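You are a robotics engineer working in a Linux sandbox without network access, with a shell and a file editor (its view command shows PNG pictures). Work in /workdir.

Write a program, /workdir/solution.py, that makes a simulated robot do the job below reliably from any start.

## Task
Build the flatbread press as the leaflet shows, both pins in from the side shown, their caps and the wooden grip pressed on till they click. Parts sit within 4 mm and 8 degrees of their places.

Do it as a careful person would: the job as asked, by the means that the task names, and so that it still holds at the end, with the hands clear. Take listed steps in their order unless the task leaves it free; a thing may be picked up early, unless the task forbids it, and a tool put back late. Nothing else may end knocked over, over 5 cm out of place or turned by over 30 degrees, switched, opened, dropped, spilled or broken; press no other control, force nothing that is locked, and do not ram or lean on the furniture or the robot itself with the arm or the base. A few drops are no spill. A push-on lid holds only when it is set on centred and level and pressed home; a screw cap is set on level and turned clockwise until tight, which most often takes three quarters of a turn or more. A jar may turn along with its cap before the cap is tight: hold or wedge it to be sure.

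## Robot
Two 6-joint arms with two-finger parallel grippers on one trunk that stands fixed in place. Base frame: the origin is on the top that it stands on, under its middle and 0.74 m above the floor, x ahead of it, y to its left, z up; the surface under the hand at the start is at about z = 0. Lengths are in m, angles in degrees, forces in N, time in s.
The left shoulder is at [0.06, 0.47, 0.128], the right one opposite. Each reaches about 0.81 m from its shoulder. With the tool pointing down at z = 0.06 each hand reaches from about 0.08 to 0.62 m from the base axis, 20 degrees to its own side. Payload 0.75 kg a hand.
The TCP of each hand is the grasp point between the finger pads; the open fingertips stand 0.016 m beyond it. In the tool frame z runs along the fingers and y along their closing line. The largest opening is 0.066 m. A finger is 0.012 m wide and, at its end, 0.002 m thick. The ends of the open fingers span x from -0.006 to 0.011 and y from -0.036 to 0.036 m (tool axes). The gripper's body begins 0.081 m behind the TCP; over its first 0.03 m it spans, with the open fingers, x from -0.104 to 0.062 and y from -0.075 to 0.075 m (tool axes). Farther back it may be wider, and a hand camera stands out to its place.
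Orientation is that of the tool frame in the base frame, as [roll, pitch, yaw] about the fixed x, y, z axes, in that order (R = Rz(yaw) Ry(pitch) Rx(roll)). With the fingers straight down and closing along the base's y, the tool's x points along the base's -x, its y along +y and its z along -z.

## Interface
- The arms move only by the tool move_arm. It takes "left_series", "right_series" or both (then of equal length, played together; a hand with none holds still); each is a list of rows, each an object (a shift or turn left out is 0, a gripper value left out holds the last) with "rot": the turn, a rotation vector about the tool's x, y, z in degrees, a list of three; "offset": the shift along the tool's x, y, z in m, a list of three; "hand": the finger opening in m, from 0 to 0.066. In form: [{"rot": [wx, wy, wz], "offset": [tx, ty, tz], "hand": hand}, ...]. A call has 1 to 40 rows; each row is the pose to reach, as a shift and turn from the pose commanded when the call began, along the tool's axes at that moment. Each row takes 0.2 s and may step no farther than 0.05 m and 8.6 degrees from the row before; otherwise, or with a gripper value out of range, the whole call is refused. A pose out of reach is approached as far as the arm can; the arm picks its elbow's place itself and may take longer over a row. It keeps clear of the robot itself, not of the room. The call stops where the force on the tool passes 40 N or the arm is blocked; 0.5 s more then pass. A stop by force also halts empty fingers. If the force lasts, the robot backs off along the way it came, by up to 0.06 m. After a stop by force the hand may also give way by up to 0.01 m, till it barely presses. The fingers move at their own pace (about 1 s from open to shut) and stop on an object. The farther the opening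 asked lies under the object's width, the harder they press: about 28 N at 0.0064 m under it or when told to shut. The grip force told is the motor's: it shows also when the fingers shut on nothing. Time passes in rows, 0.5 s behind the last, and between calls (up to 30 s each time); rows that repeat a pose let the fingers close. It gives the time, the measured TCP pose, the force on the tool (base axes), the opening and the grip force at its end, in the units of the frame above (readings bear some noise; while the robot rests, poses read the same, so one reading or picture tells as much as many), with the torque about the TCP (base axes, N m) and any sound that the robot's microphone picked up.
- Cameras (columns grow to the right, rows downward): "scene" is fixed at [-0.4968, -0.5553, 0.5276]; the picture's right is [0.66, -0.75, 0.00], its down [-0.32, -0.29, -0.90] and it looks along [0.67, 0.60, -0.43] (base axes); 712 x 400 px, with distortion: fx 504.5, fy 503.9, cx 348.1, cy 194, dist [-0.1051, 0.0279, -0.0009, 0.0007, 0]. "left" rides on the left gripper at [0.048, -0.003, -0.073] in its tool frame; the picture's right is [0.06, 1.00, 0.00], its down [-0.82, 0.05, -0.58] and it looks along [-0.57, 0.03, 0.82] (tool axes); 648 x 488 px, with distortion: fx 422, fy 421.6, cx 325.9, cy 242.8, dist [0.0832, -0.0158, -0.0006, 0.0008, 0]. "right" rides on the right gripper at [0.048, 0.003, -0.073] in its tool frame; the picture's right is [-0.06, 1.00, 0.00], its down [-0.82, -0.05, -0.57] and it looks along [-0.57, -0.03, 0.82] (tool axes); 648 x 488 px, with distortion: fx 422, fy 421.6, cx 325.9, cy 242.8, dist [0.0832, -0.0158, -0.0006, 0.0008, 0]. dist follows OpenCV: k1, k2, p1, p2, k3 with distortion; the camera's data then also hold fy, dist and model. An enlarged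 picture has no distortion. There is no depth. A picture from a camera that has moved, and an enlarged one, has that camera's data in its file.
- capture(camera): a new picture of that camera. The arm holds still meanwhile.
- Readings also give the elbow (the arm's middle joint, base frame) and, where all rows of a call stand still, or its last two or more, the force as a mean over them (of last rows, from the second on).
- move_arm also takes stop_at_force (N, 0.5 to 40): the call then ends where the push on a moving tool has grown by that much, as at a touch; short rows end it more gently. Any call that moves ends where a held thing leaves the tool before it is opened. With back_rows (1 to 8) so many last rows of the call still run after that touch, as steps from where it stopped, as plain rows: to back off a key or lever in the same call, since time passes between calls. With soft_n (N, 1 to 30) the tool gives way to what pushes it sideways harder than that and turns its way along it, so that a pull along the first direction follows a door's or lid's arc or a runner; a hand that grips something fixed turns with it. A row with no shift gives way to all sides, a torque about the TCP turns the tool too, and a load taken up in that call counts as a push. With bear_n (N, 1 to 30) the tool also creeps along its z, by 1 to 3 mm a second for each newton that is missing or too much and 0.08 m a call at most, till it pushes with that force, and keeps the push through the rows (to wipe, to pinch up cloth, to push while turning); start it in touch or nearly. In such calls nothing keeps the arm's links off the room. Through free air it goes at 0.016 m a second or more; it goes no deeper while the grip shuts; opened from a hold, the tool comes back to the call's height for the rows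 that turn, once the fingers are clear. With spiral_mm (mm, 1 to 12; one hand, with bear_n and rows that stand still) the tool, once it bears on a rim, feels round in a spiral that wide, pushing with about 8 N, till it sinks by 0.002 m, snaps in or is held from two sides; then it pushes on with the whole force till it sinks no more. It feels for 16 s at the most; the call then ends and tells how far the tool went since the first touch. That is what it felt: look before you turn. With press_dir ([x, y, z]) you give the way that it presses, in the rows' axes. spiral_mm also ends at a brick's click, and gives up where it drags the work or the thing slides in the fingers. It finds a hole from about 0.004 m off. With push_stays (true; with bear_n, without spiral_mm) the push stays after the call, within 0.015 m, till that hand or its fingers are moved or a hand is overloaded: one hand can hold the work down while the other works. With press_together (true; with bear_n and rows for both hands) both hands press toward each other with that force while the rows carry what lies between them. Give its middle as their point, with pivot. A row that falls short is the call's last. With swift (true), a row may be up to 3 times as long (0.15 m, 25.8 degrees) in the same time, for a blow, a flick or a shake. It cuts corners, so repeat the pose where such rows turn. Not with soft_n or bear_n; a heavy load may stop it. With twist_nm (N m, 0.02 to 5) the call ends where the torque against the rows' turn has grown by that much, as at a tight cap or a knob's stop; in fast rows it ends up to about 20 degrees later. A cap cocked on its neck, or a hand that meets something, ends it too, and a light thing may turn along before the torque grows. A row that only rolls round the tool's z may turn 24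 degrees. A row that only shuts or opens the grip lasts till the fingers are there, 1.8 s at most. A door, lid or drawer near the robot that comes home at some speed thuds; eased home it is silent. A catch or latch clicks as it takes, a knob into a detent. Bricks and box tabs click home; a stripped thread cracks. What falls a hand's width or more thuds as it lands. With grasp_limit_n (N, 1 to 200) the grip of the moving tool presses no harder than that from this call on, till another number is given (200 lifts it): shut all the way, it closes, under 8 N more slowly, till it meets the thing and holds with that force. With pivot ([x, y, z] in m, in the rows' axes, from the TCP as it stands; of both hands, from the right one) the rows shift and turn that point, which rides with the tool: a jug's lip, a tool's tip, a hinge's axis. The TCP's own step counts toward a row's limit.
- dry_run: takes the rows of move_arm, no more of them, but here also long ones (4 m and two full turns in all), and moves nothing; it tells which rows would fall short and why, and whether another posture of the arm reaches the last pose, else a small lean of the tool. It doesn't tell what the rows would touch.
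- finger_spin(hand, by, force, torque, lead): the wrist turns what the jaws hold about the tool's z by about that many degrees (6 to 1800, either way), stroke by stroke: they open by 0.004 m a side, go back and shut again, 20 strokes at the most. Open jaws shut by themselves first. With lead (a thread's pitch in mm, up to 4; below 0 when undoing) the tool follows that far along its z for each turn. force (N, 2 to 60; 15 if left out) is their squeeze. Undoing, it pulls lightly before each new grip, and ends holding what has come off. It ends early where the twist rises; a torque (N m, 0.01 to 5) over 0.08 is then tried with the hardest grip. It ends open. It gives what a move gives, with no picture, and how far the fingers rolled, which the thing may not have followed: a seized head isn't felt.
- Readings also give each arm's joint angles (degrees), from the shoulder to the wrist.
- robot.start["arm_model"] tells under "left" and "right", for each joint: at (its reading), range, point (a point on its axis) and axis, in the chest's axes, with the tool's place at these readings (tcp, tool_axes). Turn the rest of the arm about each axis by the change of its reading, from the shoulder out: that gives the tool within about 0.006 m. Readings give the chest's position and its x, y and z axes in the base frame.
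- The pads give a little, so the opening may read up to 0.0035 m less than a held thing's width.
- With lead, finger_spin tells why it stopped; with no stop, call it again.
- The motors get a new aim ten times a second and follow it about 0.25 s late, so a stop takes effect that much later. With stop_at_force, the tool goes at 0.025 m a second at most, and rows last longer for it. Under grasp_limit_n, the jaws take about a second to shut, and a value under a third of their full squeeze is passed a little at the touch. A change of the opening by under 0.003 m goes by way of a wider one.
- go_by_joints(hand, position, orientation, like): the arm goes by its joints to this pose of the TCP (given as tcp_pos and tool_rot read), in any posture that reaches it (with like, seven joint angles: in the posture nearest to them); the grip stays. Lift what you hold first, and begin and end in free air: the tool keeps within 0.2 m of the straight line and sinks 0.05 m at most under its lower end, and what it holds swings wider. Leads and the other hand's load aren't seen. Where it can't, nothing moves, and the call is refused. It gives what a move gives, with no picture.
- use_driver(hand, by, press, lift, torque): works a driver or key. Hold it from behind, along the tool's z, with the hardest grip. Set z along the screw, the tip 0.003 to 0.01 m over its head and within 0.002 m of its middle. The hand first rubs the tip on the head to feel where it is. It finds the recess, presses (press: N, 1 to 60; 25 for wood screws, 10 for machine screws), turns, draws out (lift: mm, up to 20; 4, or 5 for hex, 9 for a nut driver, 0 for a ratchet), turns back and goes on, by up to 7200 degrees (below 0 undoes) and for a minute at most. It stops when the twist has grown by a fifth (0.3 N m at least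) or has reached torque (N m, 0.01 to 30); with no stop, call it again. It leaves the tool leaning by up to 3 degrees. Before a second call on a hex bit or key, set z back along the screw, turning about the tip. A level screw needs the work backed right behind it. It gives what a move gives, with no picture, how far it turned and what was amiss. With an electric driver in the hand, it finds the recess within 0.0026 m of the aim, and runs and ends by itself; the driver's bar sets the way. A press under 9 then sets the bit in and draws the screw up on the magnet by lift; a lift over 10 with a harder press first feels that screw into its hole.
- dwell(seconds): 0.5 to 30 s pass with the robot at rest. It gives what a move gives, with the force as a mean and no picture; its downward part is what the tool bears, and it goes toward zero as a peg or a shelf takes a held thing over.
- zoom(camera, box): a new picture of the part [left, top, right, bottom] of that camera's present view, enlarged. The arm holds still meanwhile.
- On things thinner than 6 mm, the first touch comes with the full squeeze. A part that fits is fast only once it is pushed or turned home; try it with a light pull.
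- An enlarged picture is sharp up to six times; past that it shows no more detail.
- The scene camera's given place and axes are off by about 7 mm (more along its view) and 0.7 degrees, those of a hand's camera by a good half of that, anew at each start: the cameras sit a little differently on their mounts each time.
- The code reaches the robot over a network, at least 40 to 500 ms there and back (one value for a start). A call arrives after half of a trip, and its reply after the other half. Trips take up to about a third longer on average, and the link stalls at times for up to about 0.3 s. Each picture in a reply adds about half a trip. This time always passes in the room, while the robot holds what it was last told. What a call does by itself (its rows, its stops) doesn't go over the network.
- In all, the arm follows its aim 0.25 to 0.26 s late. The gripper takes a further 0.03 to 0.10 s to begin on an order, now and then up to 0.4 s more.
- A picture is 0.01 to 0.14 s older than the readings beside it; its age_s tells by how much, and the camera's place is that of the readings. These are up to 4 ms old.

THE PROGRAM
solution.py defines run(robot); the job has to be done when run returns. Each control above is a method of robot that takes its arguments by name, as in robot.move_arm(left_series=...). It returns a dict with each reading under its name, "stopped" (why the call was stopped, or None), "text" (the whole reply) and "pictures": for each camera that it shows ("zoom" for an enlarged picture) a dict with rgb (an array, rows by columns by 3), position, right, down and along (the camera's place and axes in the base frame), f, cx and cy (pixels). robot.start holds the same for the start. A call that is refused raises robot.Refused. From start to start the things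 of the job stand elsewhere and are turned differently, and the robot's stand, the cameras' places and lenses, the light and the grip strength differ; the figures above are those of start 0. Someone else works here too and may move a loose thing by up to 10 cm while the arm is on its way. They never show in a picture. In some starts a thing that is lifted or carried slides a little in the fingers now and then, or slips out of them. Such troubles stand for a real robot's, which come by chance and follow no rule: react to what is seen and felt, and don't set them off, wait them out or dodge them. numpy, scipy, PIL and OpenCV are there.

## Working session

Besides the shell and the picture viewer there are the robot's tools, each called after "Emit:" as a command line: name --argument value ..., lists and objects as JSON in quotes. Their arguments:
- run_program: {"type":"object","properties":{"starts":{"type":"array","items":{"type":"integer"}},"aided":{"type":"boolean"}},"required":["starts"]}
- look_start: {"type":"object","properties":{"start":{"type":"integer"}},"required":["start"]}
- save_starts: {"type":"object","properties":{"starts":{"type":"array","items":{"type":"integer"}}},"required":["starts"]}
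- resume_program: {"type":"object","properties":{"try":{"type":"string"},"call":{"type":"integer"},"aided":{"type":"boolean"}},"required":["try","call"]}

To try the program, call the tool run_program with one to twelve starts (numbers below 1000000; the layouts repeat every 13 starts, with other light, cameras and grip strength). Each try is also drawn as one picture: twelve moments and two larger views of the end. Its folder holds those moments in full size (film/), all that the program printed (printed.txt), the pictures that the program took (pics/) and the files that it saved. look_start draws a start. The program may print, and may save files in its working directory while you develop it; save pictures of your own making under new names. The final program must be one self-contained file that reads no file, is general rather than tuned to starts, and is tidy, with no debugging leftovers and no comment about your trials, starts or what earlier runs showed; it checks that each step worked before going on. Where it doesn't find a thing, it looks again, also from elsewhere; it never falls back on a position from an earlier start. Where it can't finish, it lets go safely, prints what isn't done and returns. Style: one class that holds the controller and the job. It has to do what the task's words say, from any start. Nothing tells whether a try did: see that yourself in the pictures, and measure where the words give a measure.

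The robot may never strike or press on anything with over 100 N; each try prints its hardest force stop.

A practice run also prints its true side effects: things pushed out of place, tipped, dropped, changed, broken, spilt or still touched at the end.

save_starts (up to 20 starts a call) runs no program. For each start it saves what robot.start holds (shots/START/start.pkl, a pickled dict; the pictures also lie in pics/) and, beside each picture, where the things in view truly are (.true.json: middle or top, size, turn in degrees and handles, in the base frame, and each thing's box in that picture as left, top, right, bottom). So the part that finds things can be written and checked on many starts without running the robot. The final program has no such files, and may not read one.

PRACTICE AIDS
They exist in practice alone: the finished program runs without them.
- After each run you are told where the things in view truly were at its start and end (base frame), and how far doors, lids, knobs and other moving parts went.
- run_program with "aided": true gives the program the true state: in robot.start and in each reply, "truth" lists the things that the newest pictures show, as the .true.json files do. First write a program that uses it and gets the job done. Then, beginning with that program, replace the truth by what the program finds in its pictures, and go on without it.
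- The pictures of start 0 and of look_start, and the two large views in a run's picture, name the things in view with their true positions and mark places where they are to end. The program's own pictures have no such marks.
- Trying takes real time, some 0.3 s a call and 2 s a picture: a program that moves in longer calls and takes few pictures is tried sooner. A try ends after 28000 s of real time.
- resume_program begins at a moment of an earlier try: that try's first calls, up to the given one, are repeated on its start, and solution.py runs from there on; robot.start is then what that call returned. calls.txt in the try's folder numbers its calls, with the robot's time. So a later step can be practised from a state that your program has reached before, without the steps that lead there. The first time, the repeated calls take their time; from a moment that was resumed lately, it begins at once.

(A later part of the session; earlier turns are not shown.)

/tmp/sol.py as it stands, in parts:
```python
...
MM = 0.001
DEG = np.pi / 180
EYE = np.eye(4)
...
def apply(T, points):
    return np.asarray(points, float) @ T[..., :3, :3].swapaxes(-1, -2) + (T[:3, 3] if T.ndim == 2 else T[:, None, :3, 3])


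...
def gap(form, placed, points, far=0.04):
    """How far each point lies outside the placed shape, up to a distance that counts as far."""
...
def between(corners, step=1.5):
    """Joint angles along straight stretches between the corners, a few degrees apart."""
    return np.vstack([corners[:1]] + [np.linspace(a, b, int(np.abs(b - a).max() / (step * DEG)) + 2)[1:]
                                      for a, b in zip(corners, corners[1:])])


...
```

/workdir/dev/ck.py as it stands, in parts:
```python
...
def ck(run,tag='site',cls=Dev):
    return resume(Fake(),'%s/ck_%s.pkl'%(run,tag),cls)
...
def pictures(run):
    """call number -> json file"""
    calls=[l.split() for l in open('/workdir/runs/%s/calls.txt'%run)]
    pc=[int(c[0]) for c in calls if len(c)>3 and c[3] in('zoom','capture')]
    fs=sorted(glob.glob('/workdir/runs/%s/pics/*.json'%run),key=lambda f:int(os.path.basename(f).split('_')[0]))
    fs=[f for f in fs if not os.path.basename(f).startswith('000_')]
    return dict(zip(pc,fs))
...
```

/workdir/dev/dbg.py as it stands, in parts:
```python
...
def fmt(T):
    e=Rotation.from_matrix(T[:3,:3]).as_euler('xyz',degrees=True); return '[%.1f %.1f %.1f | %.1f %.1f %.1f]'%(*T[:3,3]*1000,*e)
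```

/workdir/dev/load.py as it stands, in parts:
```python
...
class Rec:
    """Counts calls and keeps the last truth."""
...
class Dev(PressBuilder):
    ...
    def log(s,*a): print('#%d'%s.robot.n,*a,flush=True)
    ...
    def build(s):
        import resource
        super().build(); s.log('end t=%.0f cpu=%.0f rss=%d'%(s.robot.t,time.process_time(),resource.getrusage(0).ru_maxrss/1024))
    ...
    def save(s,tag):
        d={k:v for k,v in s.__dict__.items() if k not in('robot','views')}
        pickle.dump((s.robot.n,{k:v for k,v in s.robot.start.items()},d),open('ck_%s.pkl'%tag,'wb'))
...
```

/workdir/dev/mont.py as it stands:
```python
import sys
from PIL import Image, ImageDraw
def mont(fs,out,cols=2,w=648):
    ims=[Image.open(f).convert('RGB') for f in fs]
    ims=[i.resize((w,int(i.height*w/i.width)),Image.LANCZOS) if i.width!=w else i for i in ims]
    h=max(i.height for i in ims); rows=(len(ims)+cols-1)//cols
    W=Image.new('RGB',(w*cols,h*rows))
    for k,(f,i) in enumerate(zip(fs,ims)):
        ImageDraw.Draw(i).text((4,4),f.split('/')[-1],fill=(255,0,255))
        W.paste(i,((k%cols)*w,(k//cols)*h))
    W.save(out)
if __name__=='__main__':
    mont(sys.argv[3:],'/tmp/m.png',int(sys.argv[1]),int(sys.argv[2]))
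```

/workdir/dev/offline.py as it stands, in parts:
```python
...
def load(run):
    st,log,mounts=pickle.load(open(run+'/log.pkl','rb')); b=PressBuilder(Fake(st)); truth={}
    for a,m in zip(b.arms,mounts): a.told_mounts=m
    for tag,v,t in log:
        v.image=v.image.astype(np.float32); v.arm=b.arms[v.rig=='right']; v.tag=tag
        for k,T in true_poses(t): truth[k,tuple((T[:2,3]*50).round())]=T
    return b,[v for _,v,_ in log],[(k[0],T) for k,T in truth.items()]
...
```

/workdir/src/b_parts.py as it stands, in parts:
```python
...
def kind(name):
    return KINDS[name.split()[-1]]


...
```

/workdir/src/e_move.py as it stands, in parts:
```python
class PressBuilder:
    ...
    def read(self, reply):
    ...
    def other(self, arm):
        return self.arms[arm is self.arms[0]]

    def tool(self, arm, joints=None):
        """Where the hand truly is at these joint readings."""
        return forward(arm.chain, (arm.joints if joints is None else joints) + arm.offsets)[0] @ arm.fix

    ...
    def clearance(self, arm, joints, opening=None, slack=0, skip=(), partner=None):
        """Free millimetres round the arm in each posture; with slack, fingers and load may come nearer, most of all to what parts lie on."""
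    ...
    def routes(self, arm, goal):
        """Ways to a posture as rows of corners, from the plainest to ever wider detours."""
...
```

View /workdir/runs/055_start88/film.png

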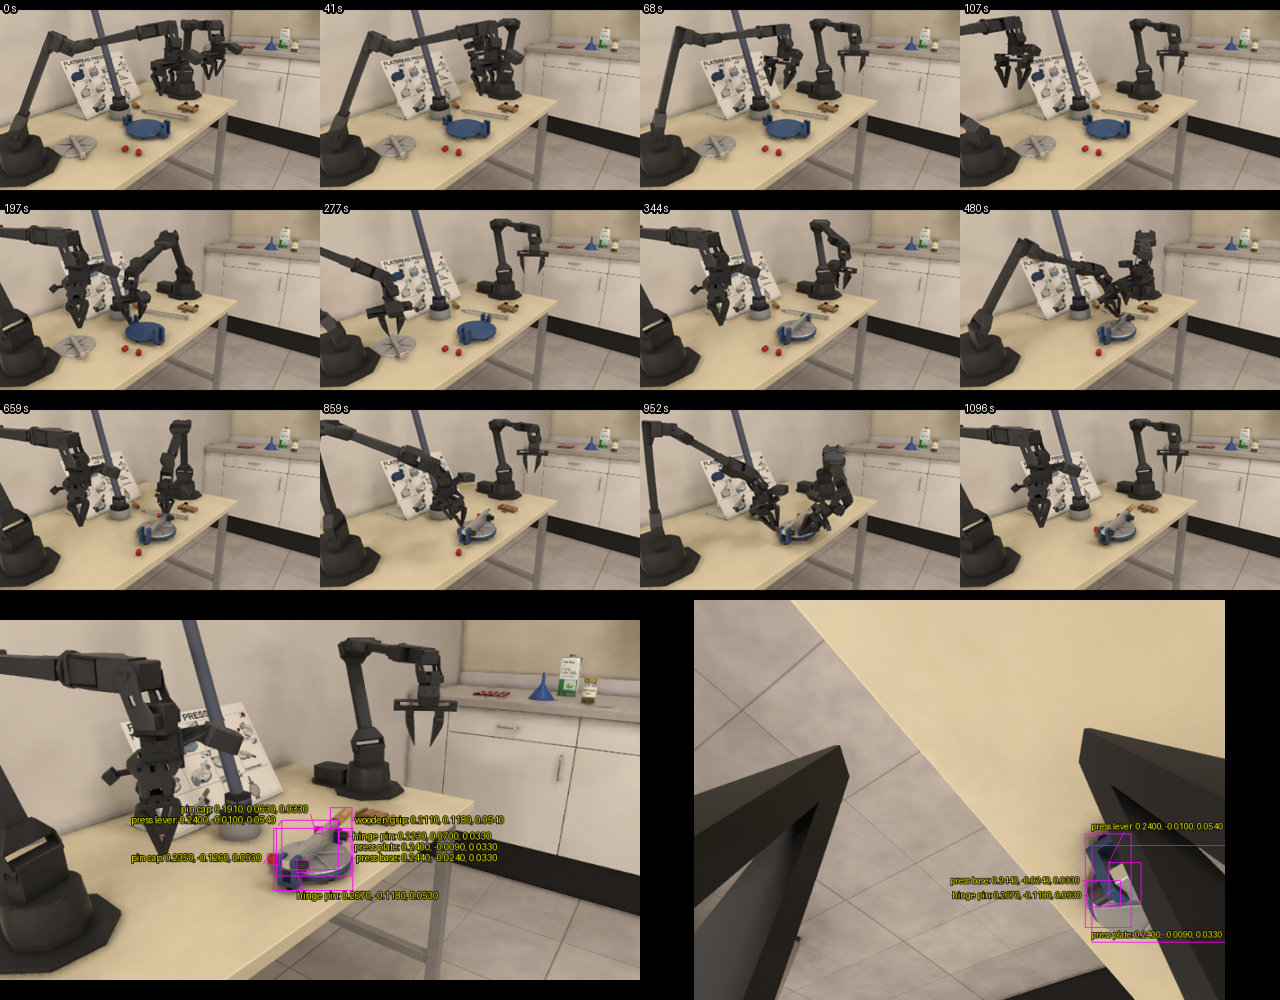

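```bash
cd /workdir/runs; for s in 84 85 86 87 88 89 90 91 92 93 94 95; do echo "== $s"; cat 055_start$s/printed.txt | head; grep -n -i -E "thud|crack|stopp|refus|heard" 055_start$s/calls.txt | cut -c1-160 | head -12; done; head -5 055_start85/calls.txt | cut -c1-250; cat ../dev/load.py
```

```text
== 84
Trouble: the plate's hole isn't in line with the fork's.
The press is built.
== 85
Trouble: the right arm finds no clear way.
The press is built.
== 86
The press is built.
== 87
The press is built.
== 88
Trouble: the plate slipped out of the fingers.
Trouble: the low cap has slid off its pin.
Trouble: the high pin slipped out of the fingers.
The press is built.
== 89
The press is built.
== 90
The press is built.
== 91
Trouble: the right arm finds no clear way.
The press is built.
== 92
The press is built.
== 93
The press is built.
== 94
Trouble: the low pin slipped out of the fingers.
The press is built.
== 95
The press is built.
1 3.9 s move_arm
2 4.0 s capture
3 6.1 s move_arm
4 6.2 s capture
5 11.6 s move_arm
import glob
exec(compile(''.join(open(f).read() for f in sorted(glob.glob('/workdir/src/*.py'))),'all','exec'))
exec(open('/workdir/dev/dbg.py').read())
cv2.setNumThreads(1)
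class Rec:
    """Counts calls and keeps the last truth."""
    def __init__(s,robot,n=0):
        s.r=robot; s.start=robot.start; s.n=n; s.Refused=robot.Refused; s.truth=robot.start.get('truth'); s.last=robot.start; s.t=0; s.all_truth={}
    def __getattr__(s,name):
        def call(**kw):
            r=getattr(s.r,name)(**kw); s.n+=1
            if r.get('pictures'):
                s.truth=r.get('truth')
                for t in s.truth or []:
                    two=t['name'] in('hinge pin','pin cap')
                    s.all_truth[t['name'],tuple(np.round(np.array(t['centre'])*50)) if two else 0]=t
            if 't' in r: s.t=r['t']; s.last=r
            if r.get('stopped'): print('   #%d stopped: %s'%(s.n,r['stopped']))
            for l in r['text'].split('\n'):
                if any(w in l.lower() for w in('sound','heard','click','thud','out of reach')): print('   #%d %s %s'%(s.n,name,l[:150]))
            return r
        return call
class Dev(PressBuilder):
    """Saves overlays and checkpoints."""
    quiet=False
    def snap(s,im,tag):
        os.makedirs('ov',exist_ok=True); cv2.putText(im,'#%d %s'%(s.robot.n,tag),(5,18),0,0.55,(255,255,0),2); cv2.imwrite('ov/%04d_%s.jpg'%(s.robot.n,tag.split()[0]),im[...,::-1],[1,92])
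    def dump(s,tag,*args):
        import gzip
        os.makedirs('ov',exist_ok=True); pickle.dump(args,gzip.open('ov/%04d_%s.pkl.gz'%(s.robot.n,tag),'wb',1))
    def shoot(s,arm,*a):
        v=super().shoot(arm,*a); told=s.__dict__.setdefault('told',[])
        for t in (s.robot.truth or []) if not s.floor else []:
            k={'press base':'base','press plate':'plate','press lever':'lever','hinge pin':'pin','pin cap':'cap','wooden grip':'grip'}.get(t['name'])
            if not k: continue
            mid={'base':(0,0,33),'plate':(15.4,0,13),'lever':(112.4,0,0),'pin':(27,0,0)}.get(k,(0,0,0)); c=np.array(t['centre'])
            mine=[T for n,T in s.places.items() if n.split()[-1]==k]+[s.tool(a)@a.hold for a in s.arms if a.load and a.load.split()[-1]==k]
            d=min([norm(apply(T,np.array(mid)*MM)-c) for T in mine]+[1])
            if d>0.012 and not any(k==k2 and norm(c-c2)<0.005 for k2,c2 in told): told.append((k,c)); s.log('TRUTH',k,'off %.0f'%(d/MM),{x:y for x,y in t.items() if x not in('name','box')})
        return v
    def hunt(s,view,name,*a,**k):
        f=super().hunt(view,name,*a,**k); s.last_find=f.match if f else 0
        if f and s.table is not None and s.floor==0: s.snap(draw(view,{view.rig:EYE,name:f.seen}),'%s %.2f %.2f'%(name.replace(' ','_'),f.match,f.share))
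        return f
    def fit_scene(s,poses,views,ties,needed):
        try: fit=super().fit_scene(poses,views,ties,needed)
        except RuntimeError:
            s.dump('scene',poses,views,ties,needed)
            s.snap(np.hstack([cv2.resize(draw(v,poses),(648,488)) for v in views]),'lost'); raise
        s.last_match=' | '.join(' '.join('%.2f(%d)'%(match(fit,v,*g),sum(fit.counts[v.rig,n][1] for n in g)) for g in needed) for v in views)
        s.snap(np.hstack([cv2.resize(draw(v,fit.poses),(648,488)) for v in views]),'watch '+s.last_match)
        return fit
    def log(s,*a): print('#%d'%s.robot.n,*a,flush=True)
    def look(s,arm,helper,span=85):
        e,short=super().look(arm,helper,span); a=Rotation.from_matrix((inv(s.seat(arm.load))@s.tool(arm)@arm.hold)[:3,:3]).as_euler('xyz',degrees=True)
        s.log('   look',e.round(1),a.round(1),s.last_match); return e,short
    def drag(s,strokes):
        s.log('drag',fmt(s.places['base']),[(k[0],k[1]*n,k[2]*n) for k,n in ((k,len(list(g))) for k,g in groupby(strokes))]); r=super().drag(strokes); s.log(' ->',r,fmt(s.places['base'])); return r
    def take(s,arm,name,*a):
        r=super().take(arm,name,*a); s.log('take',arm.hand,name,r,'%.1f'%arm.width,'m=%.2f'%s.last_find,fmt(arm.hold) if r else ''); return r
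    def back_out(s,arm): s.log('BACK OUT',arm.load); super().back_out(arm)
    def press(s,arm,*a):
        s.log('press',s.miss(arm.load,s.tool(arm)@arm.hold)[0].round(1)); super().press(arm,*a)
    def mount(s,name):
        s.log('== mount',name,'t=%.0f cpu=%.0f'%(s.robot.t,time.process_time())); s.save(name.replace(' ','_')+'_%d'%s.robot.n); super().mount(name); s.state()
    def judge(s,counts):
        s.log('judge',*['%s %.2f(%d) %s'%(n,counts[n][0]/max(1,counts[n][1]),counts[n][1],s.miss(n,s.places[n])[0].round(1)) for n in s.mounted[-2:]],'swing %.1f'%s.swing() if 'lever' in s.mounted else ''); super().judge(counts)
    def put_down(s,arm,*a): n=arm.load; s.log('PUT DOWN',n); super().put_down(arm,*a); s.log(' at',fmt(s.places[n]))
    def leeway(s,arm,hand):
        n=s.robot.n; r=super().leeway(arm,hand)
        if s.robot.n>n: print(' lw',r,end='')
        return r
    def push_in(s,pin): s.log('PUSH IN',pin); super().push_in(pin)
    def best_grasp(s,arm,name,*a):
        r=super().best_grasp(arm,name,*a); s.log('grasp',name,fmt(s.places[name]),r.margin and fmt(r.grasp),'margin %.0f'%r.margin); return r
    def let_go(s):
        import traceback; s.log('LET GO',[a.load for a in s.arms]); super().let_go()
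    def review(s,arm): s.log('review',arm.hand); super().review(arm)
    def roll_over(s,arm,*a): s.log('ROLL OVER',arm.hand,fmt(s.places['lever']),fmt(a[0])); s.save('roll_%d'%s.robot.n); super().roll_over(arm,*a)
    def search(s,name):
        known=name in s.places
        if not known: s.log('SEARCH',name,s.strayed.get(name))
        super().search(name)
        if not known: s.log(' found',name,fmt(s.places[name]))
    def find_parts(s):
        first=s.floor; super().find_parts()
        if first: s.log(*['%s %s'%(n,fmt(T)) for n,T in s.places.items()]); s.save('survey')
    def gauge_joints(s,sights):
        r=super().gauge_joints(sights); s.log('gauge',len(sights),r.round(1)); return r
    def survey(s):
        s.log('survey t=%.0f cpu=%.0f'%(s.robot.t,time.process_time())); super().survey()
    def sites(s,low):
        r=super().sites(low); s.log('sites',len(r[0]),r[1],'cpu=%.0f'%time.process_time()); return r
    def set_base(s): super().set_base(); s.save('site' if not s.mishaps else 'site_%d'%s.robot.n)
    def inspect(s,arm,name):
        T=s.places[name]; r=super().inspect(arm,name); d=apart(T,s.places[name])
        if d[0]>4 or r: s.log('inspect',name,'moved %.0f mm %.0f deg'%d,r)
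        return r
    def attend(s,*a):
        r=super().attend(*a)
        if r is None: s.log('NO HELPER')
        return r
    def build(s):
        import resource
        super().build(); s.log('end t=%.0f cpu=%.0f rss=%d'%(s.robot.t,time.process_time(),resource.getrusage(0).ru_maxrss/1024))
    def state(s):
        s.log('state','base',fmt(s.places['base']),*['%s %s'%(n,fmt(inv(s.places['base']@SEATS[n]@shift(*handling(n).nose))@s.places[n]@shift(*handling(n).nose))) for n in s.mounted[-2:]])
    def true(s,name):
        c=[(apart(Q,s.places[name])[0],k,Q) for k,(n,Q) in enumerate(true_poses(s.robot.truth)) if n==name.split()[-1]]
        return min(c)[2] if c else EYE*np.nan
    def truth_of(s,arm,target,nose):
        ts=true_poses(s.robot.truth); B=[T for k,T in ts if k=='base']; want=s.tool(arm)@arm.hold
        P=sorted([T for k,T in ts if k==arm.load.split()[-1]],key=lambda T:apart(T,want)[0])
        return 'true '+fmt(inv(B[0]@target@nose)@P[0]@nose) if B and P else ''
    def report(s,tag):
        out=[]
        for n,T in s.places.items():
            c=[(apart(Q,T),Q) for k,Q in s.truths() if k==n.split()[-1]]
            if c: d,Q=min(c,key=lambda x:x[0][0]); out.append('%s %.0f/%.0f'%(n,*d))
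        print('#%d t=%.0f %s:'%(s.robot.n,s.robot.t,tag),', '.join(out))
    def truths(s): return true_poses(s.robot.all_truth.values())
    def save(s,tag):
        d={k:v for k,v in s.__dict__.items() if k not in('robot','views')}
        pickle.dump((s.robot.n,{k:v for k,v in s.robot.start.items()},d),open('ck_%s.pkl'%tag,'wb'))
def resume(robot,path,cls=Dev):
    n,start,d=pickle.load(open('/workdir/runs/'+path,'rb')); r=Rec(robot,n); r.start=start
    b=cls.__new__(cls); b.__dict__.update(d); b.robot=r; b.views=[]
    for a in b.arms: a.__dict__.setdefault('bias',EYE); a.__dict__.setdefault('drag',None)
    [b.__dict__.setdefault(k,v) for k,v in dict(strayed={},mishaps=0,askew=False).items()]
    return b
def show(b,arm,target,tag='',match=None):
    nose=shift(*handling(arm.load).nose); e=inv(target@nose)@b.held(arm)@nose
    print('  #%d %s'%(b.robot.n,tag),fmt(e),'F',(inv(b.places['base']@target)[:3,:3]@arm.force).round(1),('hold '+fmt(arm.hold)+' base '+fmt(b.places['base'])+' '+' '.join('%.2f'%v for v in match.values() if v)) if match else '')
    return e
class Drop(Dev):
    """Lets parts go on their way, to practise the recovery."""
    def __init__(s,robot,plan):
        super().__init__(robot); s.plan=dict(plan); s.carrying=False; s.said=[]
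    def insert(s,*a):
        s.carrying=True
        try: super().insert(*a)
        finally: s.carrying=False
    def line_up(s,*a): s.carrying=False; return super().line_up(*a)
    def follow(s,arm,path,pace=30,rest=0):
        if s.carrying and arm.load in s.plan and len(path)>10:
            k=max(1,int(s.plan.pop(arm.load)*len(path))); super().follow(arm,path[:k],pace,0)
            s.log('DROP',arm.load,fmt(s.tool(arm)@arm.hold)); s.set_fingers(arm,arm.width+10); s.set_fingers(arm,0); return False
        return super().follow(arm,path,pace,rest)
    def let_go(s):
        s.save('letgo_%d'%s.robot.n); super().let_go()
    def tries(s,*steps):
        try:
            for step in steps: step()
        except (RuntimeError,np.linalg.LinAlgError,s.robot.Refused) as t:
            s.log('Trouble:',t); s.mishaps+=1; s.said.append(str(t))
            if s.said[-2:]==[str(t)]*2: s.log('GIVE UP'); return True
            return False
        return True
```

```bash
cd /workdir; cat > solution.py <<'E'
exec(open('/workdir/dev/load.py').read())
class Stop(Exception): pass
class D2(Dev):
    def travel(s,arm,goal,opening=None):
        try: super().travel(arm,goal,opening)
        except RuntimeError as e:
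            import traceback; traceback.print_stack(limit=7,file=sys.stdout)
            s.log('NOWAY',e,arm.load,'from',(arm.joints/DEG).round(0),'to',(goal/DEG).round(0),fmt(s.tool(arm)),fmt(s.tool(arm,goal)),s.clearance(arm,[arm.joints,goal]))
            s.goal=goal; s.save('noway'); raise Stop()
import sys
def run(robot):
    try: D2(Rec(robot)).build()
    except Stop: pass
E
```

```text
(no output)
```

Emit:
run_program --starts '[85,91]'

```text
start 85: the program ran to its end; ended at 861 s after 645 calls; force stops 0; side effects: none; picture: runs/056_start85/film.png
truly, at the start (base frame, m): press base middle [0.177, 0.082, 0.033], turned 15.0 degrees; press plate middle [0.287, 0.343, 0.013], turned 83.0 degrees; press lever middle [0.217, -0.078, 0.008], turned -91.0 degrees; hinge pin middle [0.058, -0.276, 0.016], turned 0.0 degrees; hinge pin middle [0.122, -0.276, 0.016], turned 0.0 degrees; wooden grip middle [0.247, -0.199, 0.012], turned -78.0 degrees; pin cap middle [0.011, 0.156, 0.01], turned 22.0 degrees; pin cap middle [-0.023, 0.221, 0.01], turned -5.0 degrees; leaflet middle [0.485, -0.077, 0.133], turned -85.0 degrees
truly, at the end (base frame, m): press base middle [0.23, 0.079, 0.033], turned -141.0 degrees; press plate middle [0.239, 0.066, 0.033], turned -140.0 degrees; press lever middle [0.24, 0.066, 0.054], turned -141.0 degrees; hinge pin middle [0.168, 0.153, 0.053], turned -52.0 degrees; hinge pin middle [0.289, 0.003, 0.033], turned -53.0 degrees; wooden grip middle [0.323, -0.035, 0.054], turned -141.0 degrees; pin cap middle [0.194, 0.173, 0.053], turned -52.0 degrees; pin cap middle [0.315, 0.023, 0.033], turned -53.0 degrees; leaflet middle [0.485, -0.077, 0.133], turned -85.0 degrees
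  -2.1] [-0.2 -0.  -0.3] 0.86(565) 0.77(150) 0.93(173) | 0.92(458) 0.86(173) 0.80(162)
#589    look [-29.9   0.2  -0.6] [-0.2 -0.3 -0.4] 0.94(341) 0.89(119) 0.98(161) | 0.92(236) 0.89(144) 0.88(149)
#592    look [-24.3  -0.   -0.3] [-0.8 -0.2 -0.3] 0.94(294) 0.92(104) 0.97(165) | 0.91(199) 0.89(111) 0.88(141)
#595    look [-24.2  -0.4  -0.2] [-0.6 -0.1 -0.7] 0.95(291) 0.94(105) 0.99(165) | 0.92(220) 0.88(128) 0.90(144)
#598    look [-24.   -0.4  -0.1] [-0.7 -0.1 -0.8] 0.95(280) 0.90(103) 0.97(166) | 0.93(196) 0.89(110) 0.91(146)
#601    look [-20.2  -0.1   0.2] [-0.9 -0.1 -0.4] 0.93(248) 0.84(89) 0.98(167) | 0.93(190) 0.88(102) 0.92(145)
#605    look [-12.5  -0.2  -0.2] [-1.1 -0.2 -0.3] 0.98(193) 0.98(60) 0.96(171) | 0.94(196) 0.92(104) 0.86(142)
#609    look [-8.1 -0.3 -0.3] [-1.3 -0.3 -0.8] 0.97(176) 0.94(57) 0.96(172) | 0.93(170) 0.84(78) 0.87(138)
#612    look [-1.8 -0.1  0.3] [-1.1  0.  -0.5] 1.00(139) 1.00(43) 0.94(179) | 0.95(160) 0.90(68) 0.92(125)
#612 press [-1.8 -0.1  0.3]
   #615 move_arm heard: snap
#618    look [-0.6 -0.2  0.3] [-1.6  0.2  0.3] 1.00(133) 1.00(42) 0.94(177) | 0.95(163) 0.91(68) 0.87(125)
#621    look [-0.5 -0.1  0.2] [-2.4 -0.2 -0.5] 0.90(112) 0.89(43) 0.92(180) | 0.95(178) 0.97(87) 0.87(123)
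#624    look [-0.7 -0.   0.2] [-2.  -0.3 -0.3] 0.96(125) 0.97(43) 0.90(180) | 0.96(163) 0.97(86) 0.87(123)
#627    look [-1.1  0.   0.3] [-2.  -0.3 -0.4] 0.97(127) 1.00(43) 0.91(183) | 0.96(162) 0.98(86) 0.91(123)
#630    look [-0.8 -0.   0.3] [-2.2 -0.3 -0.3] 0.97(122) 1.00(43) 0.91(182) | 0.96(138) 0.98(86) 0.90(123)
#633    look [-1.2 -0.   0.2] [-1.9 -0.2 -0.3] 0.95(117) 0.91(42) 0.91(184) | 0.92(137) 0.92(86) 0.89(122)
#636    look [-1.2 -0.1  0.2] [-2.1 -0.3 -0.2] 0.98(109) 0.99(42) 0.92(179) | 0.96(145) 0.97(86) 0.86(122)
#639    look [-1.1 -0.1  0.2] [-2.1 -0.1 -0.1] 0.94(108) 0.98(42) 0.92(180) | 0.95(152) 0.94(86) 0.87(122)
#645 judge high cap 0.00(0) [-0. -0. -0.] grip 0.94(430) [-0.8 -0.1  0.3] swing 0.9
  File "all", line 1975, in build
  File "all", line 1966, in tries
  File "all", line 1959, in work
  File "<string>", line 65, in mount
  File "all", line 1891, in mount
  File "all", line 1030, in park
  File "solution.py", line 7, in travel
    import traceback; traceback.print_stack(limit=7,file=sys.stdout)
#645 NOWAY the right arm finds no clear way None from [ 50.  26.  77.  20.  71. -80.] to [ 23. -22. 117.   5.  84. -33.] [326.0 -51.5 104.9 | -178.3 14.9 -49.0] [279.7 -370.0 200.0 | -180.0 0.0 -120.0] [ 8.255 40.   ]

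start 91: the program ran to its end; ended at 736 s after 491 calls; force stops 0; side effects: none; picture: runs/056_start91/film.png
truly, at the start (base frame, m): press base middle [0.223, 0.034, 0.033], turned 139.0 degrees; press plate middle [0.203, 0.317, 0.013], turned -88.0 degrees; press lever middle [0.18, -0.164, 0.008], turned -98.0 degrees; hinge pin middle [0.058, -0.276, 0.016], turned 0.0 degrees; hinge pin middle [0.122, -0.276, 0.016], turned 0.0 degrees; wooden grip middle [0.184, -0.272, 0.012], turned -84.0 degrees; pin cap middle [0.009, 0.094, 0.01], turned -24.0 degrees; pin cap middle [0.053, 0.206, 0.01], turned 17.0 degrees; leaflet middle [0.501, 0.005, 0.133], turned -91.0 degrees
truly, at the end (base frame, m): press base middle [0.247, 0.045, 0.033], turned 168.0 degrees; press plate middle [0.245, 0.03, 0.033], turned 167.0 degrees; press lever middle [0.18, -0.164, 0.008], turned -98.0 degrees; hinge pin middle [0.058, -0.276, 0.016], turned 0.0 degrees; hinge pin middle [0.221, -0.048, 0.034], turned 87.0 degrees; wooden grip middle [0.184, -0.272, 0.012], turned -84.0 degrees; pin cap middle [0.009, 0.094, 0.01], turned -24.0 degrees; pin cap middle [0.053, 0.206, 0.01], turned 17.0 degrees; leaflet middle [0.501, 0.005, 0.133], turned -91.0 degrees
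   look [-51.   -0.1   0.1] [-15.1  -0.7   0.8] 0.94(121) 0.99(119) | 0.94(257) 0.93(160)
#414    look [-44.4   0.1   0.1] [-15.1   0.1   0.5] 0.95(129) 0.99(108) | 0.91(258) 0.96(158)
#418    look [-39.4   0.6  -0.1] [-14.9  -0.6   0.8] 0.96(123) 1.00(99) | 0.91(257) 0.93(139)
#421    look [-38.9   0.4  -0. ] [-15.1  -0.3   1.1] 0.96(132) 1.00(99) | 0.90(256) 0.91(138)
#424    look [-38.8   0.5   0. ] [-15.   -0.2   0.9] 0.97(133) 1.00(97) | 0.89(258) 0.94(139)
#427    look [-39.2   0.6  -0.2] [-14.9  -0.2   0.6] 0.95(125) 1.00(97) | 0.90(259) 0.94(138)
#427 BACK OUT low pin
#437    look [-66.7  -0.1  -0.2] [-14.6   0.9  -0.2] 0.94(124) 0.94(184) | 0.90(272) 0.86(201)
#443    look [-59.3  -0.3   0.8] [-15.1   0.9  -0.5] 0.93(129) 0.94(118) | 0.92(257) 0.92(180)
#447    look [-56.9  -0.8  -0.6] [-15.    0.9  -0.4] 0.94(126) 0.99(128) | 0.92(256) 0.91(171)
#451    look [-57.1   0.9   0.3] [-14.8   0.9  -0.4] 0.92(129) 0.96(126) | 0.93(256) 0.93(176)
#454    look [-57.    0.1  -0.4] [-14.9   0.9  -0.4] 0.93(127) 1.00(128) | 0.93(257) 0.93(173)
#457    look [-52.6  -0.5   0.6] [-15.1   0.4  -0.3] 0.94(118) 0.99(115) | 0.93(256) 0.93(164)
#461    look [-46.1  -0.   -0.1] [-15.    0.9  -0.3] 0.94(132) 0.98(112) | 0.90(256) 0.92(157)
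#464    look [-43.6  -0.2  -1.6] [-14.9   1.   -0.3] 0.95(131) 0.90(106) | 0.92(258) 0.92(154)
#468    look [-34.5   0.3   0. ] [-14.9  -0.3   0.2] 0.94(129) 1.00(90) | 0.90(258) 0.92(136)
#472    look [-27.3   0.2   0.1] [-15.   -0.3   0.3] 0.97(120) 0.99(79) | 0.91(258) 0.91(124)
#476    look [-20.5  -0.1  -1.2] [-14.6   0.8  -0.2] 0.99(108) 0.92(81) | 0.86(258) 0.95(86)
#480    look [-12.    1.    0.3] [-14.6  -0.4   0.7] 0.92(102) 0.91(74) | 0.90(254) 0.87(92)
#484    look [-3.5  1.8  1.1] [-14.6  -0.7   1.2] 0.92(95) 0.94(94) | 0.91(251) 0.90(89)
#487    look [-3.2  1.6  0.5] [-14.6  -0.6   1.2] 0.93(94) 0.94(95) | 0.91(252) 0.91(84)
#491 judge plate 0.84(264) [0.2 0.6 0.4] low pin 0.87(259) [-4.4  0.4  0.3] 
  File "all", line 1975, in <genexpr>
  File "all", line 1966, in tries
  File "all", line 1959, in work
  File "<string>", line 65, in mount
  File "all", line 1891, in mount
  File "all", line 1030, in park
  File "solution.py", line 7, in travel
    import traceback; traceback.print_stack(limit=7,file=sys.stdout)
#491 NOWAY the right arm finds no clear way None from [78. 34. 70. -9. 90. 85.] to [ 25. -22. 118.  -1.  84. -39.] [193.3 -29.2 78.3 | -164.9 7.9 170.3] [279.9 -370.0 200.0 | -180.0 0.0 -120.0] [12.388 40.   ]
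```

```bash
cd /workdir; cp old/solution_055.py solution.py; grep -n -E "Trouble|LET GO|BACK OUT|NOWAY|== mount|judge" runs/056_start91/printed.txt | cut -c1-200; cat dev/ck.py; cat > /tmp/nw.py <<'E'
exec(open('/workdir/dev/ck.py').read())
E
```

```text
10:#69 == mount plate t=178 cpu=68
24:#139 judge plate 0.97(367) [0.4 0.8 0.5] 
26:#141 == mount low pin t=275 cpu=74
39:#203 BACK OUT low pin
46:#229 BACK OUT low pin
57:#270 BACK OUT low pin
58:Trouble: the low pin doesn't go in.
59:#275 LET GO [None, 'low pin']
63:#300 judge plate 0.81(182) [ 1.1  0.8 -0. ] 
64:#301 == mount plate t=484 cpu=90
66:#305 judge plate 0.85(212) [ 1.3  0.8 -0. ] 
79:#362 judge plate 0.95(398) [0.6 0.7 0.5] 
81:#364 == mount low pin t=582 cpu=99
93:#427 BACK OUT low pin
108:#491 judge plate 0.84(264) [0.2 0.6 0.4] low pin 0.87(259) [-4.4  0.4  0.3] 
117:#491 NOWAY the right arm finds no clear way None from [78. 34. 70. -9. 90. 85.] to [ 25. -22. 118.  -1.  84. -39.] [193.3 -29.2 78.3 | -164.9 7.9 170.3] [279.9 -370.0 200.0 | -180.0 0.0 -120.0] [1
exec(open('/workdir/dev/load.py').read())
class Fake:
    def __init__(s,st={}): s.start=st; s.Refused=Exception
def ck(run,tag='site',cls=Dev):
    return resume(Fake(),'%s/ck_%s.pkl'%(run,tag),cls)
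def cam_of(run,n):
    f=sorted(glob.glob('/workdir/runs/%s/pics/%03d_*.json'%(run,n)))[0]; return camera_pose(json.load(open(f)))
from PIL import Image
def pictures(run):
    """call number -> json file"""
    calls=[l.split() for l in open('/workdir/runs/%s/calls.txt'%run)]
    pc=[int(c[0]) for c in calls if len(c)>3 and c[3] in('zoom','capture')]
    fs=sorted(glob.glob('/workdir/runs/%s/pics/*.json'%run),key=lambda f:int(os.path.basename(f).split('_')[0]))
    fs=[f for f in fs if not os.path.basename(f).startswith('000_')]
    return dict(zip(pc,fs))
def view_of(b,f,hand=None,width=66):
    p=json.load(open(f)); p['rgb']=np.array(Image.open(f[:-4]+'png').convert('RGB'))
    hand=hand or ('left' if 'left' in f else 'right'); a=b.arms[hand=='right']
    told=inv(a.chain.tool)@camera_pose(b.robot.start['pictures'][hand])
    T=camera_pose(p)@inv(told); j=solve_joints(a.chain,T,first_guess(a.chain,T))[0]
    return make_view(p,hand,a.mount,arm=a,joints=j,width=width)
```

```bash
cd /workdir; cat > /tmp/nw.py <<'E'
exec(open('/workdir/dev/ck.py').read())
def who(b,arm,joints):
    limbs=b.limbs(arm,np.atleast_2d(joints),arm.width)
    names=['fingers','gripper','upper','fore']
    things=[('stand',b.stand,EYE)]+[('partner%d'%k,*l) for k,l in enumerate(b.limbs(b.other(arm),b.other(arm).joints,b.other(arm).width))]+[(n,kind(n).form,T) for n,T in b.places.items()]
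    out=[]
    for ln,(form,T) in zip(names,limbs):
        p=apply(T,form.skin).reshape(-1,3)
        for n,f,Q in things: out.append((gap(f,Q,p).min()/MM,ln,n))
    return ['%.0f %s-%s'%o for o in sorted(out)[:3]]
for run in ('056_start85','056_start91'):
    b=ck(run,'noway'); arm=b.arms[1]; print(run,fmt(b.tool(b.arms[0])),who(b,arm,arm.joints))
    for k,corners in enumerate(b.routes(arm,b.goal)):
        path=between(np.array([arm.joints,*corners]),2.5); c=b.clearance(arm,path)
        if k<16 or c.min()>4: print(k,'%.1f at %d/%d'%(c.min(),c.argmin(),len(c)),who(b,arm,path[c.argmin()]),path[:,2].max()/DEG)
E
python3 /tmp/nw.py; sed -n 25,66p runs/056_start91/printed.txt | cut -c1-170
```

```text
056_start85 [313.1 54.1 154.7 | 180.0 19.5 90.2] ['8 gripper-partner1', '23 fingers-grip', '35 gripper-partner0']
0 3.8 at 2/21 ['4 gripper-partner1', '40 fingers-base', '40 fingers-grip'] 117.19374230553181
1 -12.8 at 2/25 ['-13 gripper-partner1', '40 fingers-base', '40 fingers-grip'] 117.19374230553181
2 2.1 at 2/26 ['2 gripper-partner1', '32 fingers-grip', '40 fingers-base'] 117.19374230553181
3 -12.8 at 2/28 ['-13 gripper-partner1', '40 fingers-base', '40 fingers-grip'] 117.19374230553181
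4 -16.1 at 5/33 ['-16 gripper-partner1', '40 fingers-base', '40 fingers-grip'] 117.19374230553181
5 -12.8 at 2/34 ['-13 gripper-partner1', '40 fingers-base', '40 fingers-grip'] 117.19374230553181
6 -15.2 at 2/39 ['-15 gripper-partner1', '40 fingers-base', '40 fingers-grip'] 117.19374230553181
7 -26.2 at 14/50 ['-26 fingers-leaflet', '-14 gripper-leaflet', '40 fingers-base'] 117.19374230553181
8 -35.3 at 17/66 ['-35 fingers-leaflet', '-7 gripper-leaflet', '40 fingers-base'] 117.19374230553181
9 -16.1 at 5/59 ['-16 gripper-partner1', '40 fingers-base', '40 fingers-grip'] 117.19374230553181
10 -16.1 at 5/75 ['-16 gripper-partner1', '40 fingers-base', '40 fingers-grip'] 117.19374230553181
11 2.0 at 2/42 ['2 gripper-partner1', '40 fingers-grip', '40 fingers-base'] 117.19374230553181
12 -8.4 at 2/29 ['-8 gripper-partner1', '40 fingers-base', '40 fingers-grip'] 117.19374230553181
13 -9.5 at 2/38 ['-10 gripper-partner1', '40 fingers-base', '40 fingers-grip'] 117.19374230553181
14 -14.6 at 2/39 ['-15 gripper-partner1', '40 fingers-base', '40 fingers-grip'] 117.19374230553181
15 -13.5 at 2/29 ['-13 gripper-partner1', '40 fingers-base', '40 fingers-grip'] 117.19374230553181
056_start91 [314.9 -12.1 99.0 | -179.2 35.2 15.4] ['12 gripper-partner1', '16 fingers-base', '24 fingers-low pin']
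0 -19.9 at 7/51 ['-20 gripper-partner1', '40 fingers-base', '40 fingers-grip'] 117.74315229724618
1 -19.9 at 9/56 ['-20 gripper-partner1', '40 fingers-base', '40 fingers-grip'] 117.74315229724618
2 -17.8 at 6/56 ['-18 gripper-partner1', '40 fingers-base', '40 fingers-grip'] 117.74315229724618
3 -18.5 at 8/59 ['-19 gripper-partner1', '40 fingers-base', '40 fingers-grip'] 117.74315229724618
4 -2.0 at 4/62 ['-2 gripper-partner1', '40 fingers-base', '40 fingers-grip'] 117.74315229724618
5 -16.9 at 8/65 ['-17 gripper-partner1', '40 fingers-base', '40 fingers-grip'] 117.74315229724618
6 -1.3 at 4/70 ['-1 gripper-partner1', '40 fingers-base', '40 fingers-grip'] 117.74315229724618
7 -18.2 at 8/80 ['-18 gripper-partner1', '24 fingers-partner1', '25 gripper-partner0'] 117.74315229724618
8 -18.8 at 22/97 ['-19 gripper-leaflet', '-10 fingers-leaflet', '40 fingers-base'] 117.74315229724618
9 -19.8 at 14/89 ['-20 fingers-partner1', '-8 gripper-partner1', '24 gripper-partner3'] 117.74315229724618
10 -17.2 at 15/106 ['-17 fingers-partner1', '-14 gripper-partner1', '19 gripper-partner3'] 117.74315229724618
11 0.7 at 2/75 ['1 gripper-partner1', '33 fingers-base', '34 fingers-plate'] 117.74315229724618
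12 -1.9 at 19/63 ['-2 gripper-partner1', '9 fingers-partner1', '40 fingers-base'] 117.74315229724618
13 0.0 at 8/67 ['0 gripper-partner1', '40 fingers-base', '40 fingers-grip'] 117.74315229724618
14 -4.4 at 9/64 ['-4 gripper-partner1', '40 fingers-base', '40 fingers-grip'] 117.74315229724618
15 -16.6 at 10/58 ['-17 gripper-partner1', '40 fingers-base', '40 fingers-grip'] 117.74315229724618
#141 state base [250.5 44.6 -1.5 | -0.0 -0.2 -103.0] plate [0.4 0.8 0.5 | 0.3 -0.1 0.7]
#141 == mount low pin t=275 cpu=74
 lw 20#147 grasp low pin [122.4 -301.6 16.2 | 0.0 0.3 89.9] [-0.4 2.3 9.3 | -165.9 4.9 -178.8] margin 22
#160 take right low pin True 18.9 m=0.90 [-0.3 -0.0 9.0 | -165.9 -5.2 -179.9]
#171    look [-66.2  -0.   -2.4] [-15.6  -0.8  -1.1] 0.94(123) 0.92(204) | 0.94(301) 0.85(246)
#174    look [-67.9   0.1  -2.2] [-15.    0.5  -0.2] 0.92(118) 0.93(204) | 0.95(302) 0.85(247)
#180    look [-59.2   0.4   0.4] [-15.7   1.2  -0. ] 0.91(151) 0.93(147) | 0.95(290) 1.00(91)
#183    look [-50.4   0.5   0.5] [-15.7   0.3   0.5] 0.94(142) 0.98(128) | 0.96(289) 0.99(124)
#186    look [-47.3   0.6   0.2] [-15.8   0.6   0.5] 0.94(139) 0.98(122) | 0.96(288) 0.97(140)
#190    look [-41.3   0.8  -0.3] [-15.7   0.3   0.6] 0.94(134) 1.00(108) | 0.95(288) 0.97(164)
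#194    look [-38.4   0.8  -0.3] [-15.7   0.4   0.9] 0.93(135) 1.00(102) | 0.96(290) 0.98(160)
#197    look [-38.3   0.7  -0.3] [-15.7   0.5   0.9] 0.94(136) 1.00(102) | 0.97(289) 0.96(159)
#200    look [-38.2   0.7  -0.3] [-15.7   0.2   0.8] 0.94(134) 1.00(102) | 0.96(289) 0.97(159)
#203    look [-38.2   0.6  -0.3] [-15.6   0.1   0.8] 0.94(136) 1.00(102) | 0.95(292) 0.96(157)
#203 BACK OUT low pin
#211    look [-67.7  -0.8  -1.1] [-15.2   0.4  -0.4] 0.89(121) 0.92(204) | 0.96(301) 0.84(244)
#217    look [-58.1  -0.6  -0.6] [-15.7   0.5   0.2] 0.94(146) 0.95(149) | 0.95(289) 1.00(95)
#220    look [-52.    1.4   1.6] [-15.8   0.6   0.5] 0.93(140) 1.00(131) | 0.97(289) 0.98(107)
#223    look [-50.7   0.9  -0.7] [-16.    1.1   0.6] 0.88(147) 0.97(128) | 0.96(289) 0.99(120)
#226    look [-50.6   0.7  -0.9] [-16.    1.1   0.7] 0.91(147) 0.98(127) | 0.97(288) 0.98(119)
#229    look [-50.5   0.7  -0.8] [-16.    0.6   0.7] 0.91(143) 0.98(128) | 0.97(288) 0.98(120)
#229 BACK OUT low pin
#236    look [-68.4   0.3  -1.1] [-15.1   0.5  -0.3] 0.92(123) 0.93(204) | 0.95(300) 0.84(245)
#242    look [-58.5   0.8   0.6] [-15.8   1.   -0. ] 0.89(144) 0.97(148) | 0.97(288) 1.00(88)
#247    look [-56.1  -1.1  -1.2] [-15.1   0.5   0.3] 0.95(143) 0.99(149) | 0.97(290) 1.00(108)
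#250    look [-56.8   0.5   0.4] [-15.2   0.8   0.2] 0.91(144) 0.97(148) | 0.98(288) 1.00(94)
#253    look [-52.1   0.2  -0.4] [-15.2  -0.2   0.5] 0.95(142) 0.99(132) | 0.98(288) 0.98(114)
#257    look [-46.3   0.6   0.2] [-15.3   0.3   0.5] 0.94(135) 1.00(120) | 0.95(288) 0.99(142)
#261    look [-39.4   0.5   0.1] [-15.3   0.1   0.6] 0.94(130) 1.00(104) | 0.97(289) 0.97(156)
#264    look [-38.2   0.8   0.1] [-15.2   0.2   0.8] 0.95(131) 1.00(102) | 0.95(288) 0.98(157)
#267    look [-38.2   0.8  -0.3] [-15.    0.2   0.9] 0.94(134) 1.00(102) | 0.95(289) 0.97(157)
#270    look [-38.1   0.7  -0.3] [-14.9   0.3   0.9] 0.93(135) 1.00(102) | 0.96(288) 0.98(156)
#270 BACK OUT low pin
Trouble: the low pin doesn't go in.
#275 LET GO [None, 'low pin']
#276 PUT DOWN low pin
 lw 24#293  at [121.7 -300.8 17.8 | -13.9 -0.1 89.3]
#296 review left
#300 judge plate 0.81(182) [ 1.1  0.8 -0. ] 
#301 == mount plate t=484 cpu=90
#301 review left
#305 judge plate 0.85(212) [ 1.3  0.8 -0. ] 
```

```bash
cd /workdir; cat > /tmp/pp.py <<'E'
exec(open('/workdir/dev/ck.py').read())
import sys
run=sys.argv[1]; a,b=map(float,sys.argv[2:4])
P=pictures(run)
for l in open('/workdir/runs/%s/calls.txt'%run):
    c=l.split()
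    if len(c)>3 and a<=float(c[1])<=b and int(c[0]) in P: print(c[0],c[1],os.path.basename(P[int(c[0])]))
E
python3 /tmp/pp.py 055_start88 440 600
```

```text
286 444.5 322_zoom.json
295 468.4 332_right.json
296 468.5 333_zoom.json
300 473.0 337_right.json
301 473.2 338_zoom.json
306 478.5 343_zoom.json
307 478.6 344_zoom.json
309 480.3 347_zoom.json
310 480.4 348_zoom.json
312 482.2 350_zoom.json
313 482.3 351_zoom.json
320 491.8 358_right.json
321 491.9 359_zoom.json
355 538.2 395_zoom.json
357 545.2 397_zoom.json
360 554.0 400_zoom.json
367 560.8 407_zoom.json
378 577.8 419_zoom.json
386 589.0 427_right.json
387 589.2 428_zoom.json
389 591.1 430_right.json
390 591.2 431_zoom.json
395 597.3 437_zoom.json
396 597.4 438_zoom.json
398 599.4 440_zoom.json
399 599.5 441_zoom.json
```

```bash
cd /workdir/runs/055_start88/pics; python3 /workdir/dev/mont.py 2 600 347_zoom.png 348_zoom.png 350_zoom.png 351_zoom.png 358_right.png 359_zoom.png; sed -n 310,335p ../calls.txt
```

```text
310 480.4 s zoom
311 482.1 s move_arm
312 482.2 s zoom
313 482.3 s zoom
314 483.9 s move_arm
315 485.5 s move_arm
316 486.9 s move_arm
317 489.3 s move_arm
318 490.5 s move_arm
319 491.7 s move_arm
320 491.8 s capture
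321 491.9 s zoom
322 494.7 s move_arm
323 495.9 s move_arm
324 497.1 s move_arm
325 498.2 s move_arm
326 499.4 s move_arm
327 500.6 s move_arm
328 501.8 s move_arm
329 506.3 s move_arm
330 507.4 s move_arm
331 508.6 s move_arm
332 510.3 s move_arm
333 510.5 s dry_run
334 510.8 s dry_run
335 510.9 s dry_run
```

View /tmp/m.png

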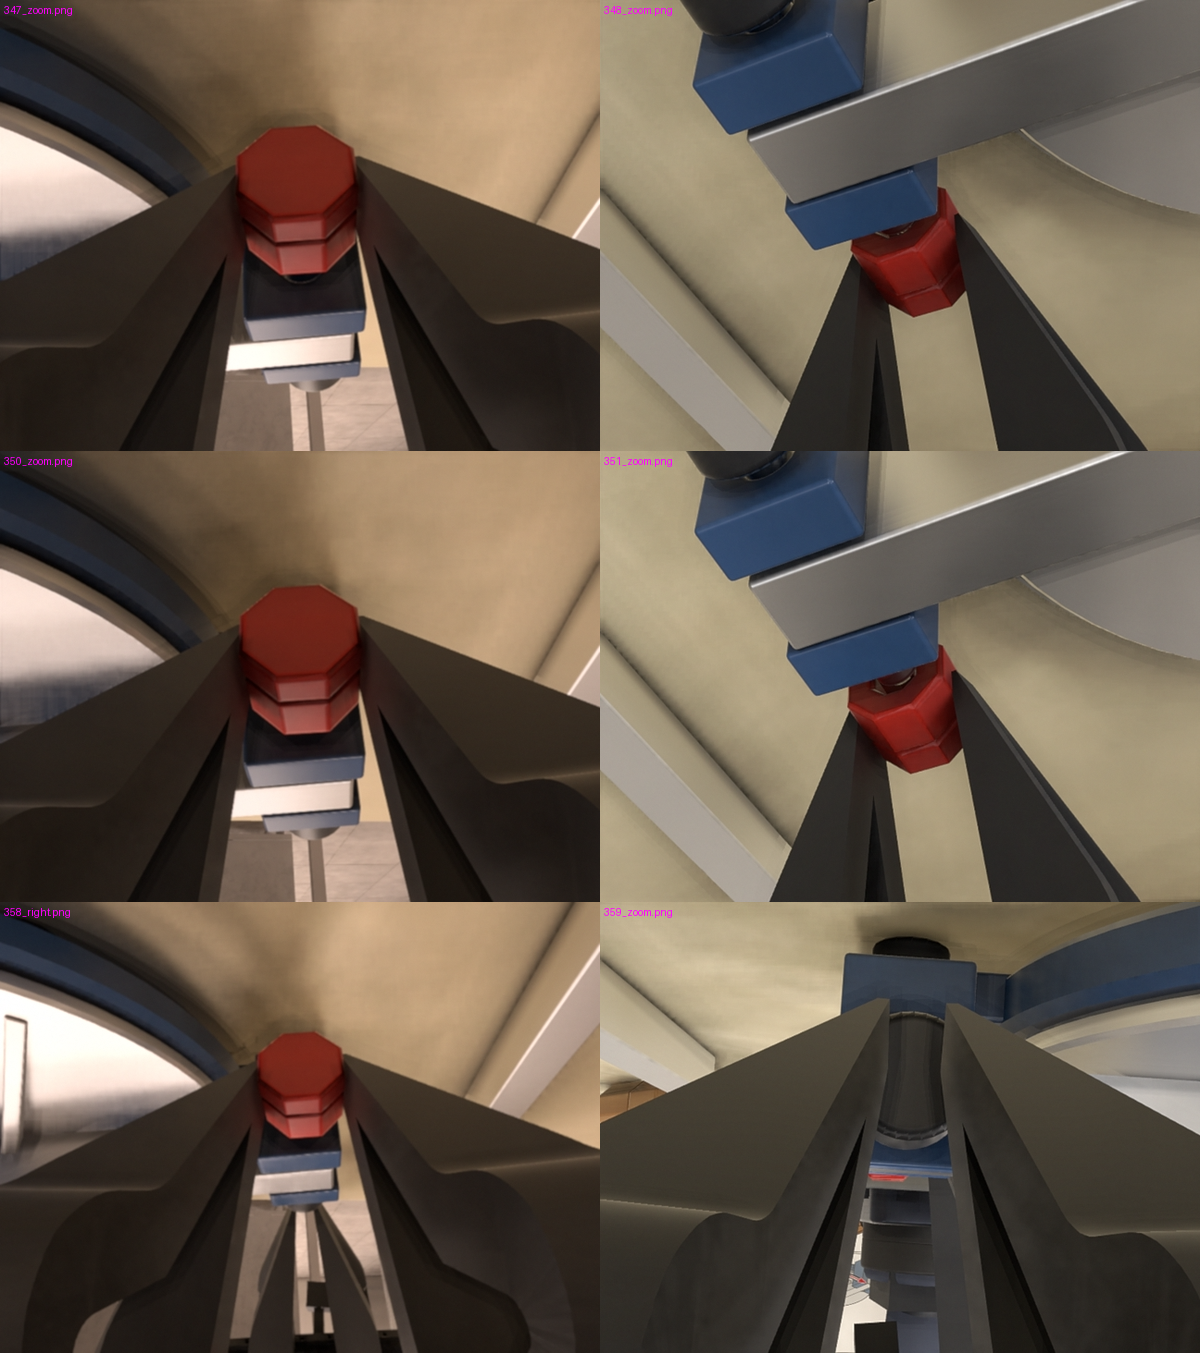

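```bash
cd /workdir/runs; grep -l "slid off" */printed.txt; for f in $(grep -l "slid off" */printed.txt); do echo "== $f"; grep -B7 -A1 "slid off" $f | cut -c1-170; done | head -90; echo; grep -h -E "press \[" */printed.txt | sed 's/.*press//' | tr -d '[]' | awk '{d=sqrt($2*$2+$3*$3); printf "%.1f\n", d}' | sort -n | uniq -c | tail -30
```

```text
052_start73/printed.txt
055_start88/printed.txt
== 052_start73/printed.txt
Trouble: the high cap has slid off its pin.
The press is built.
== 055_start88/printed.txt
Trouble: the plate slipped out of the fingers.
Trouble: the low cap has slid off its pin.
Trouble: the high pin slipped out of the fingers.

      3 0.1
      6 0.2
      3 0.3
      4 0.4
      6 0.5
      5 0.6
      2 0.8
      5 0.9
      2 1.0
      8 1.1
      5 1.2
      4 1.3
      1 1.4
      3 1.5
      1 1.6
      2 1.7
      2 1.8
      1 1.9
      1 2.0
      2 2.2
      1 2.3
      2 2.4
      1 2.7
      1 2.9
      1 3.1
      1 3.5
      1 4.4
```

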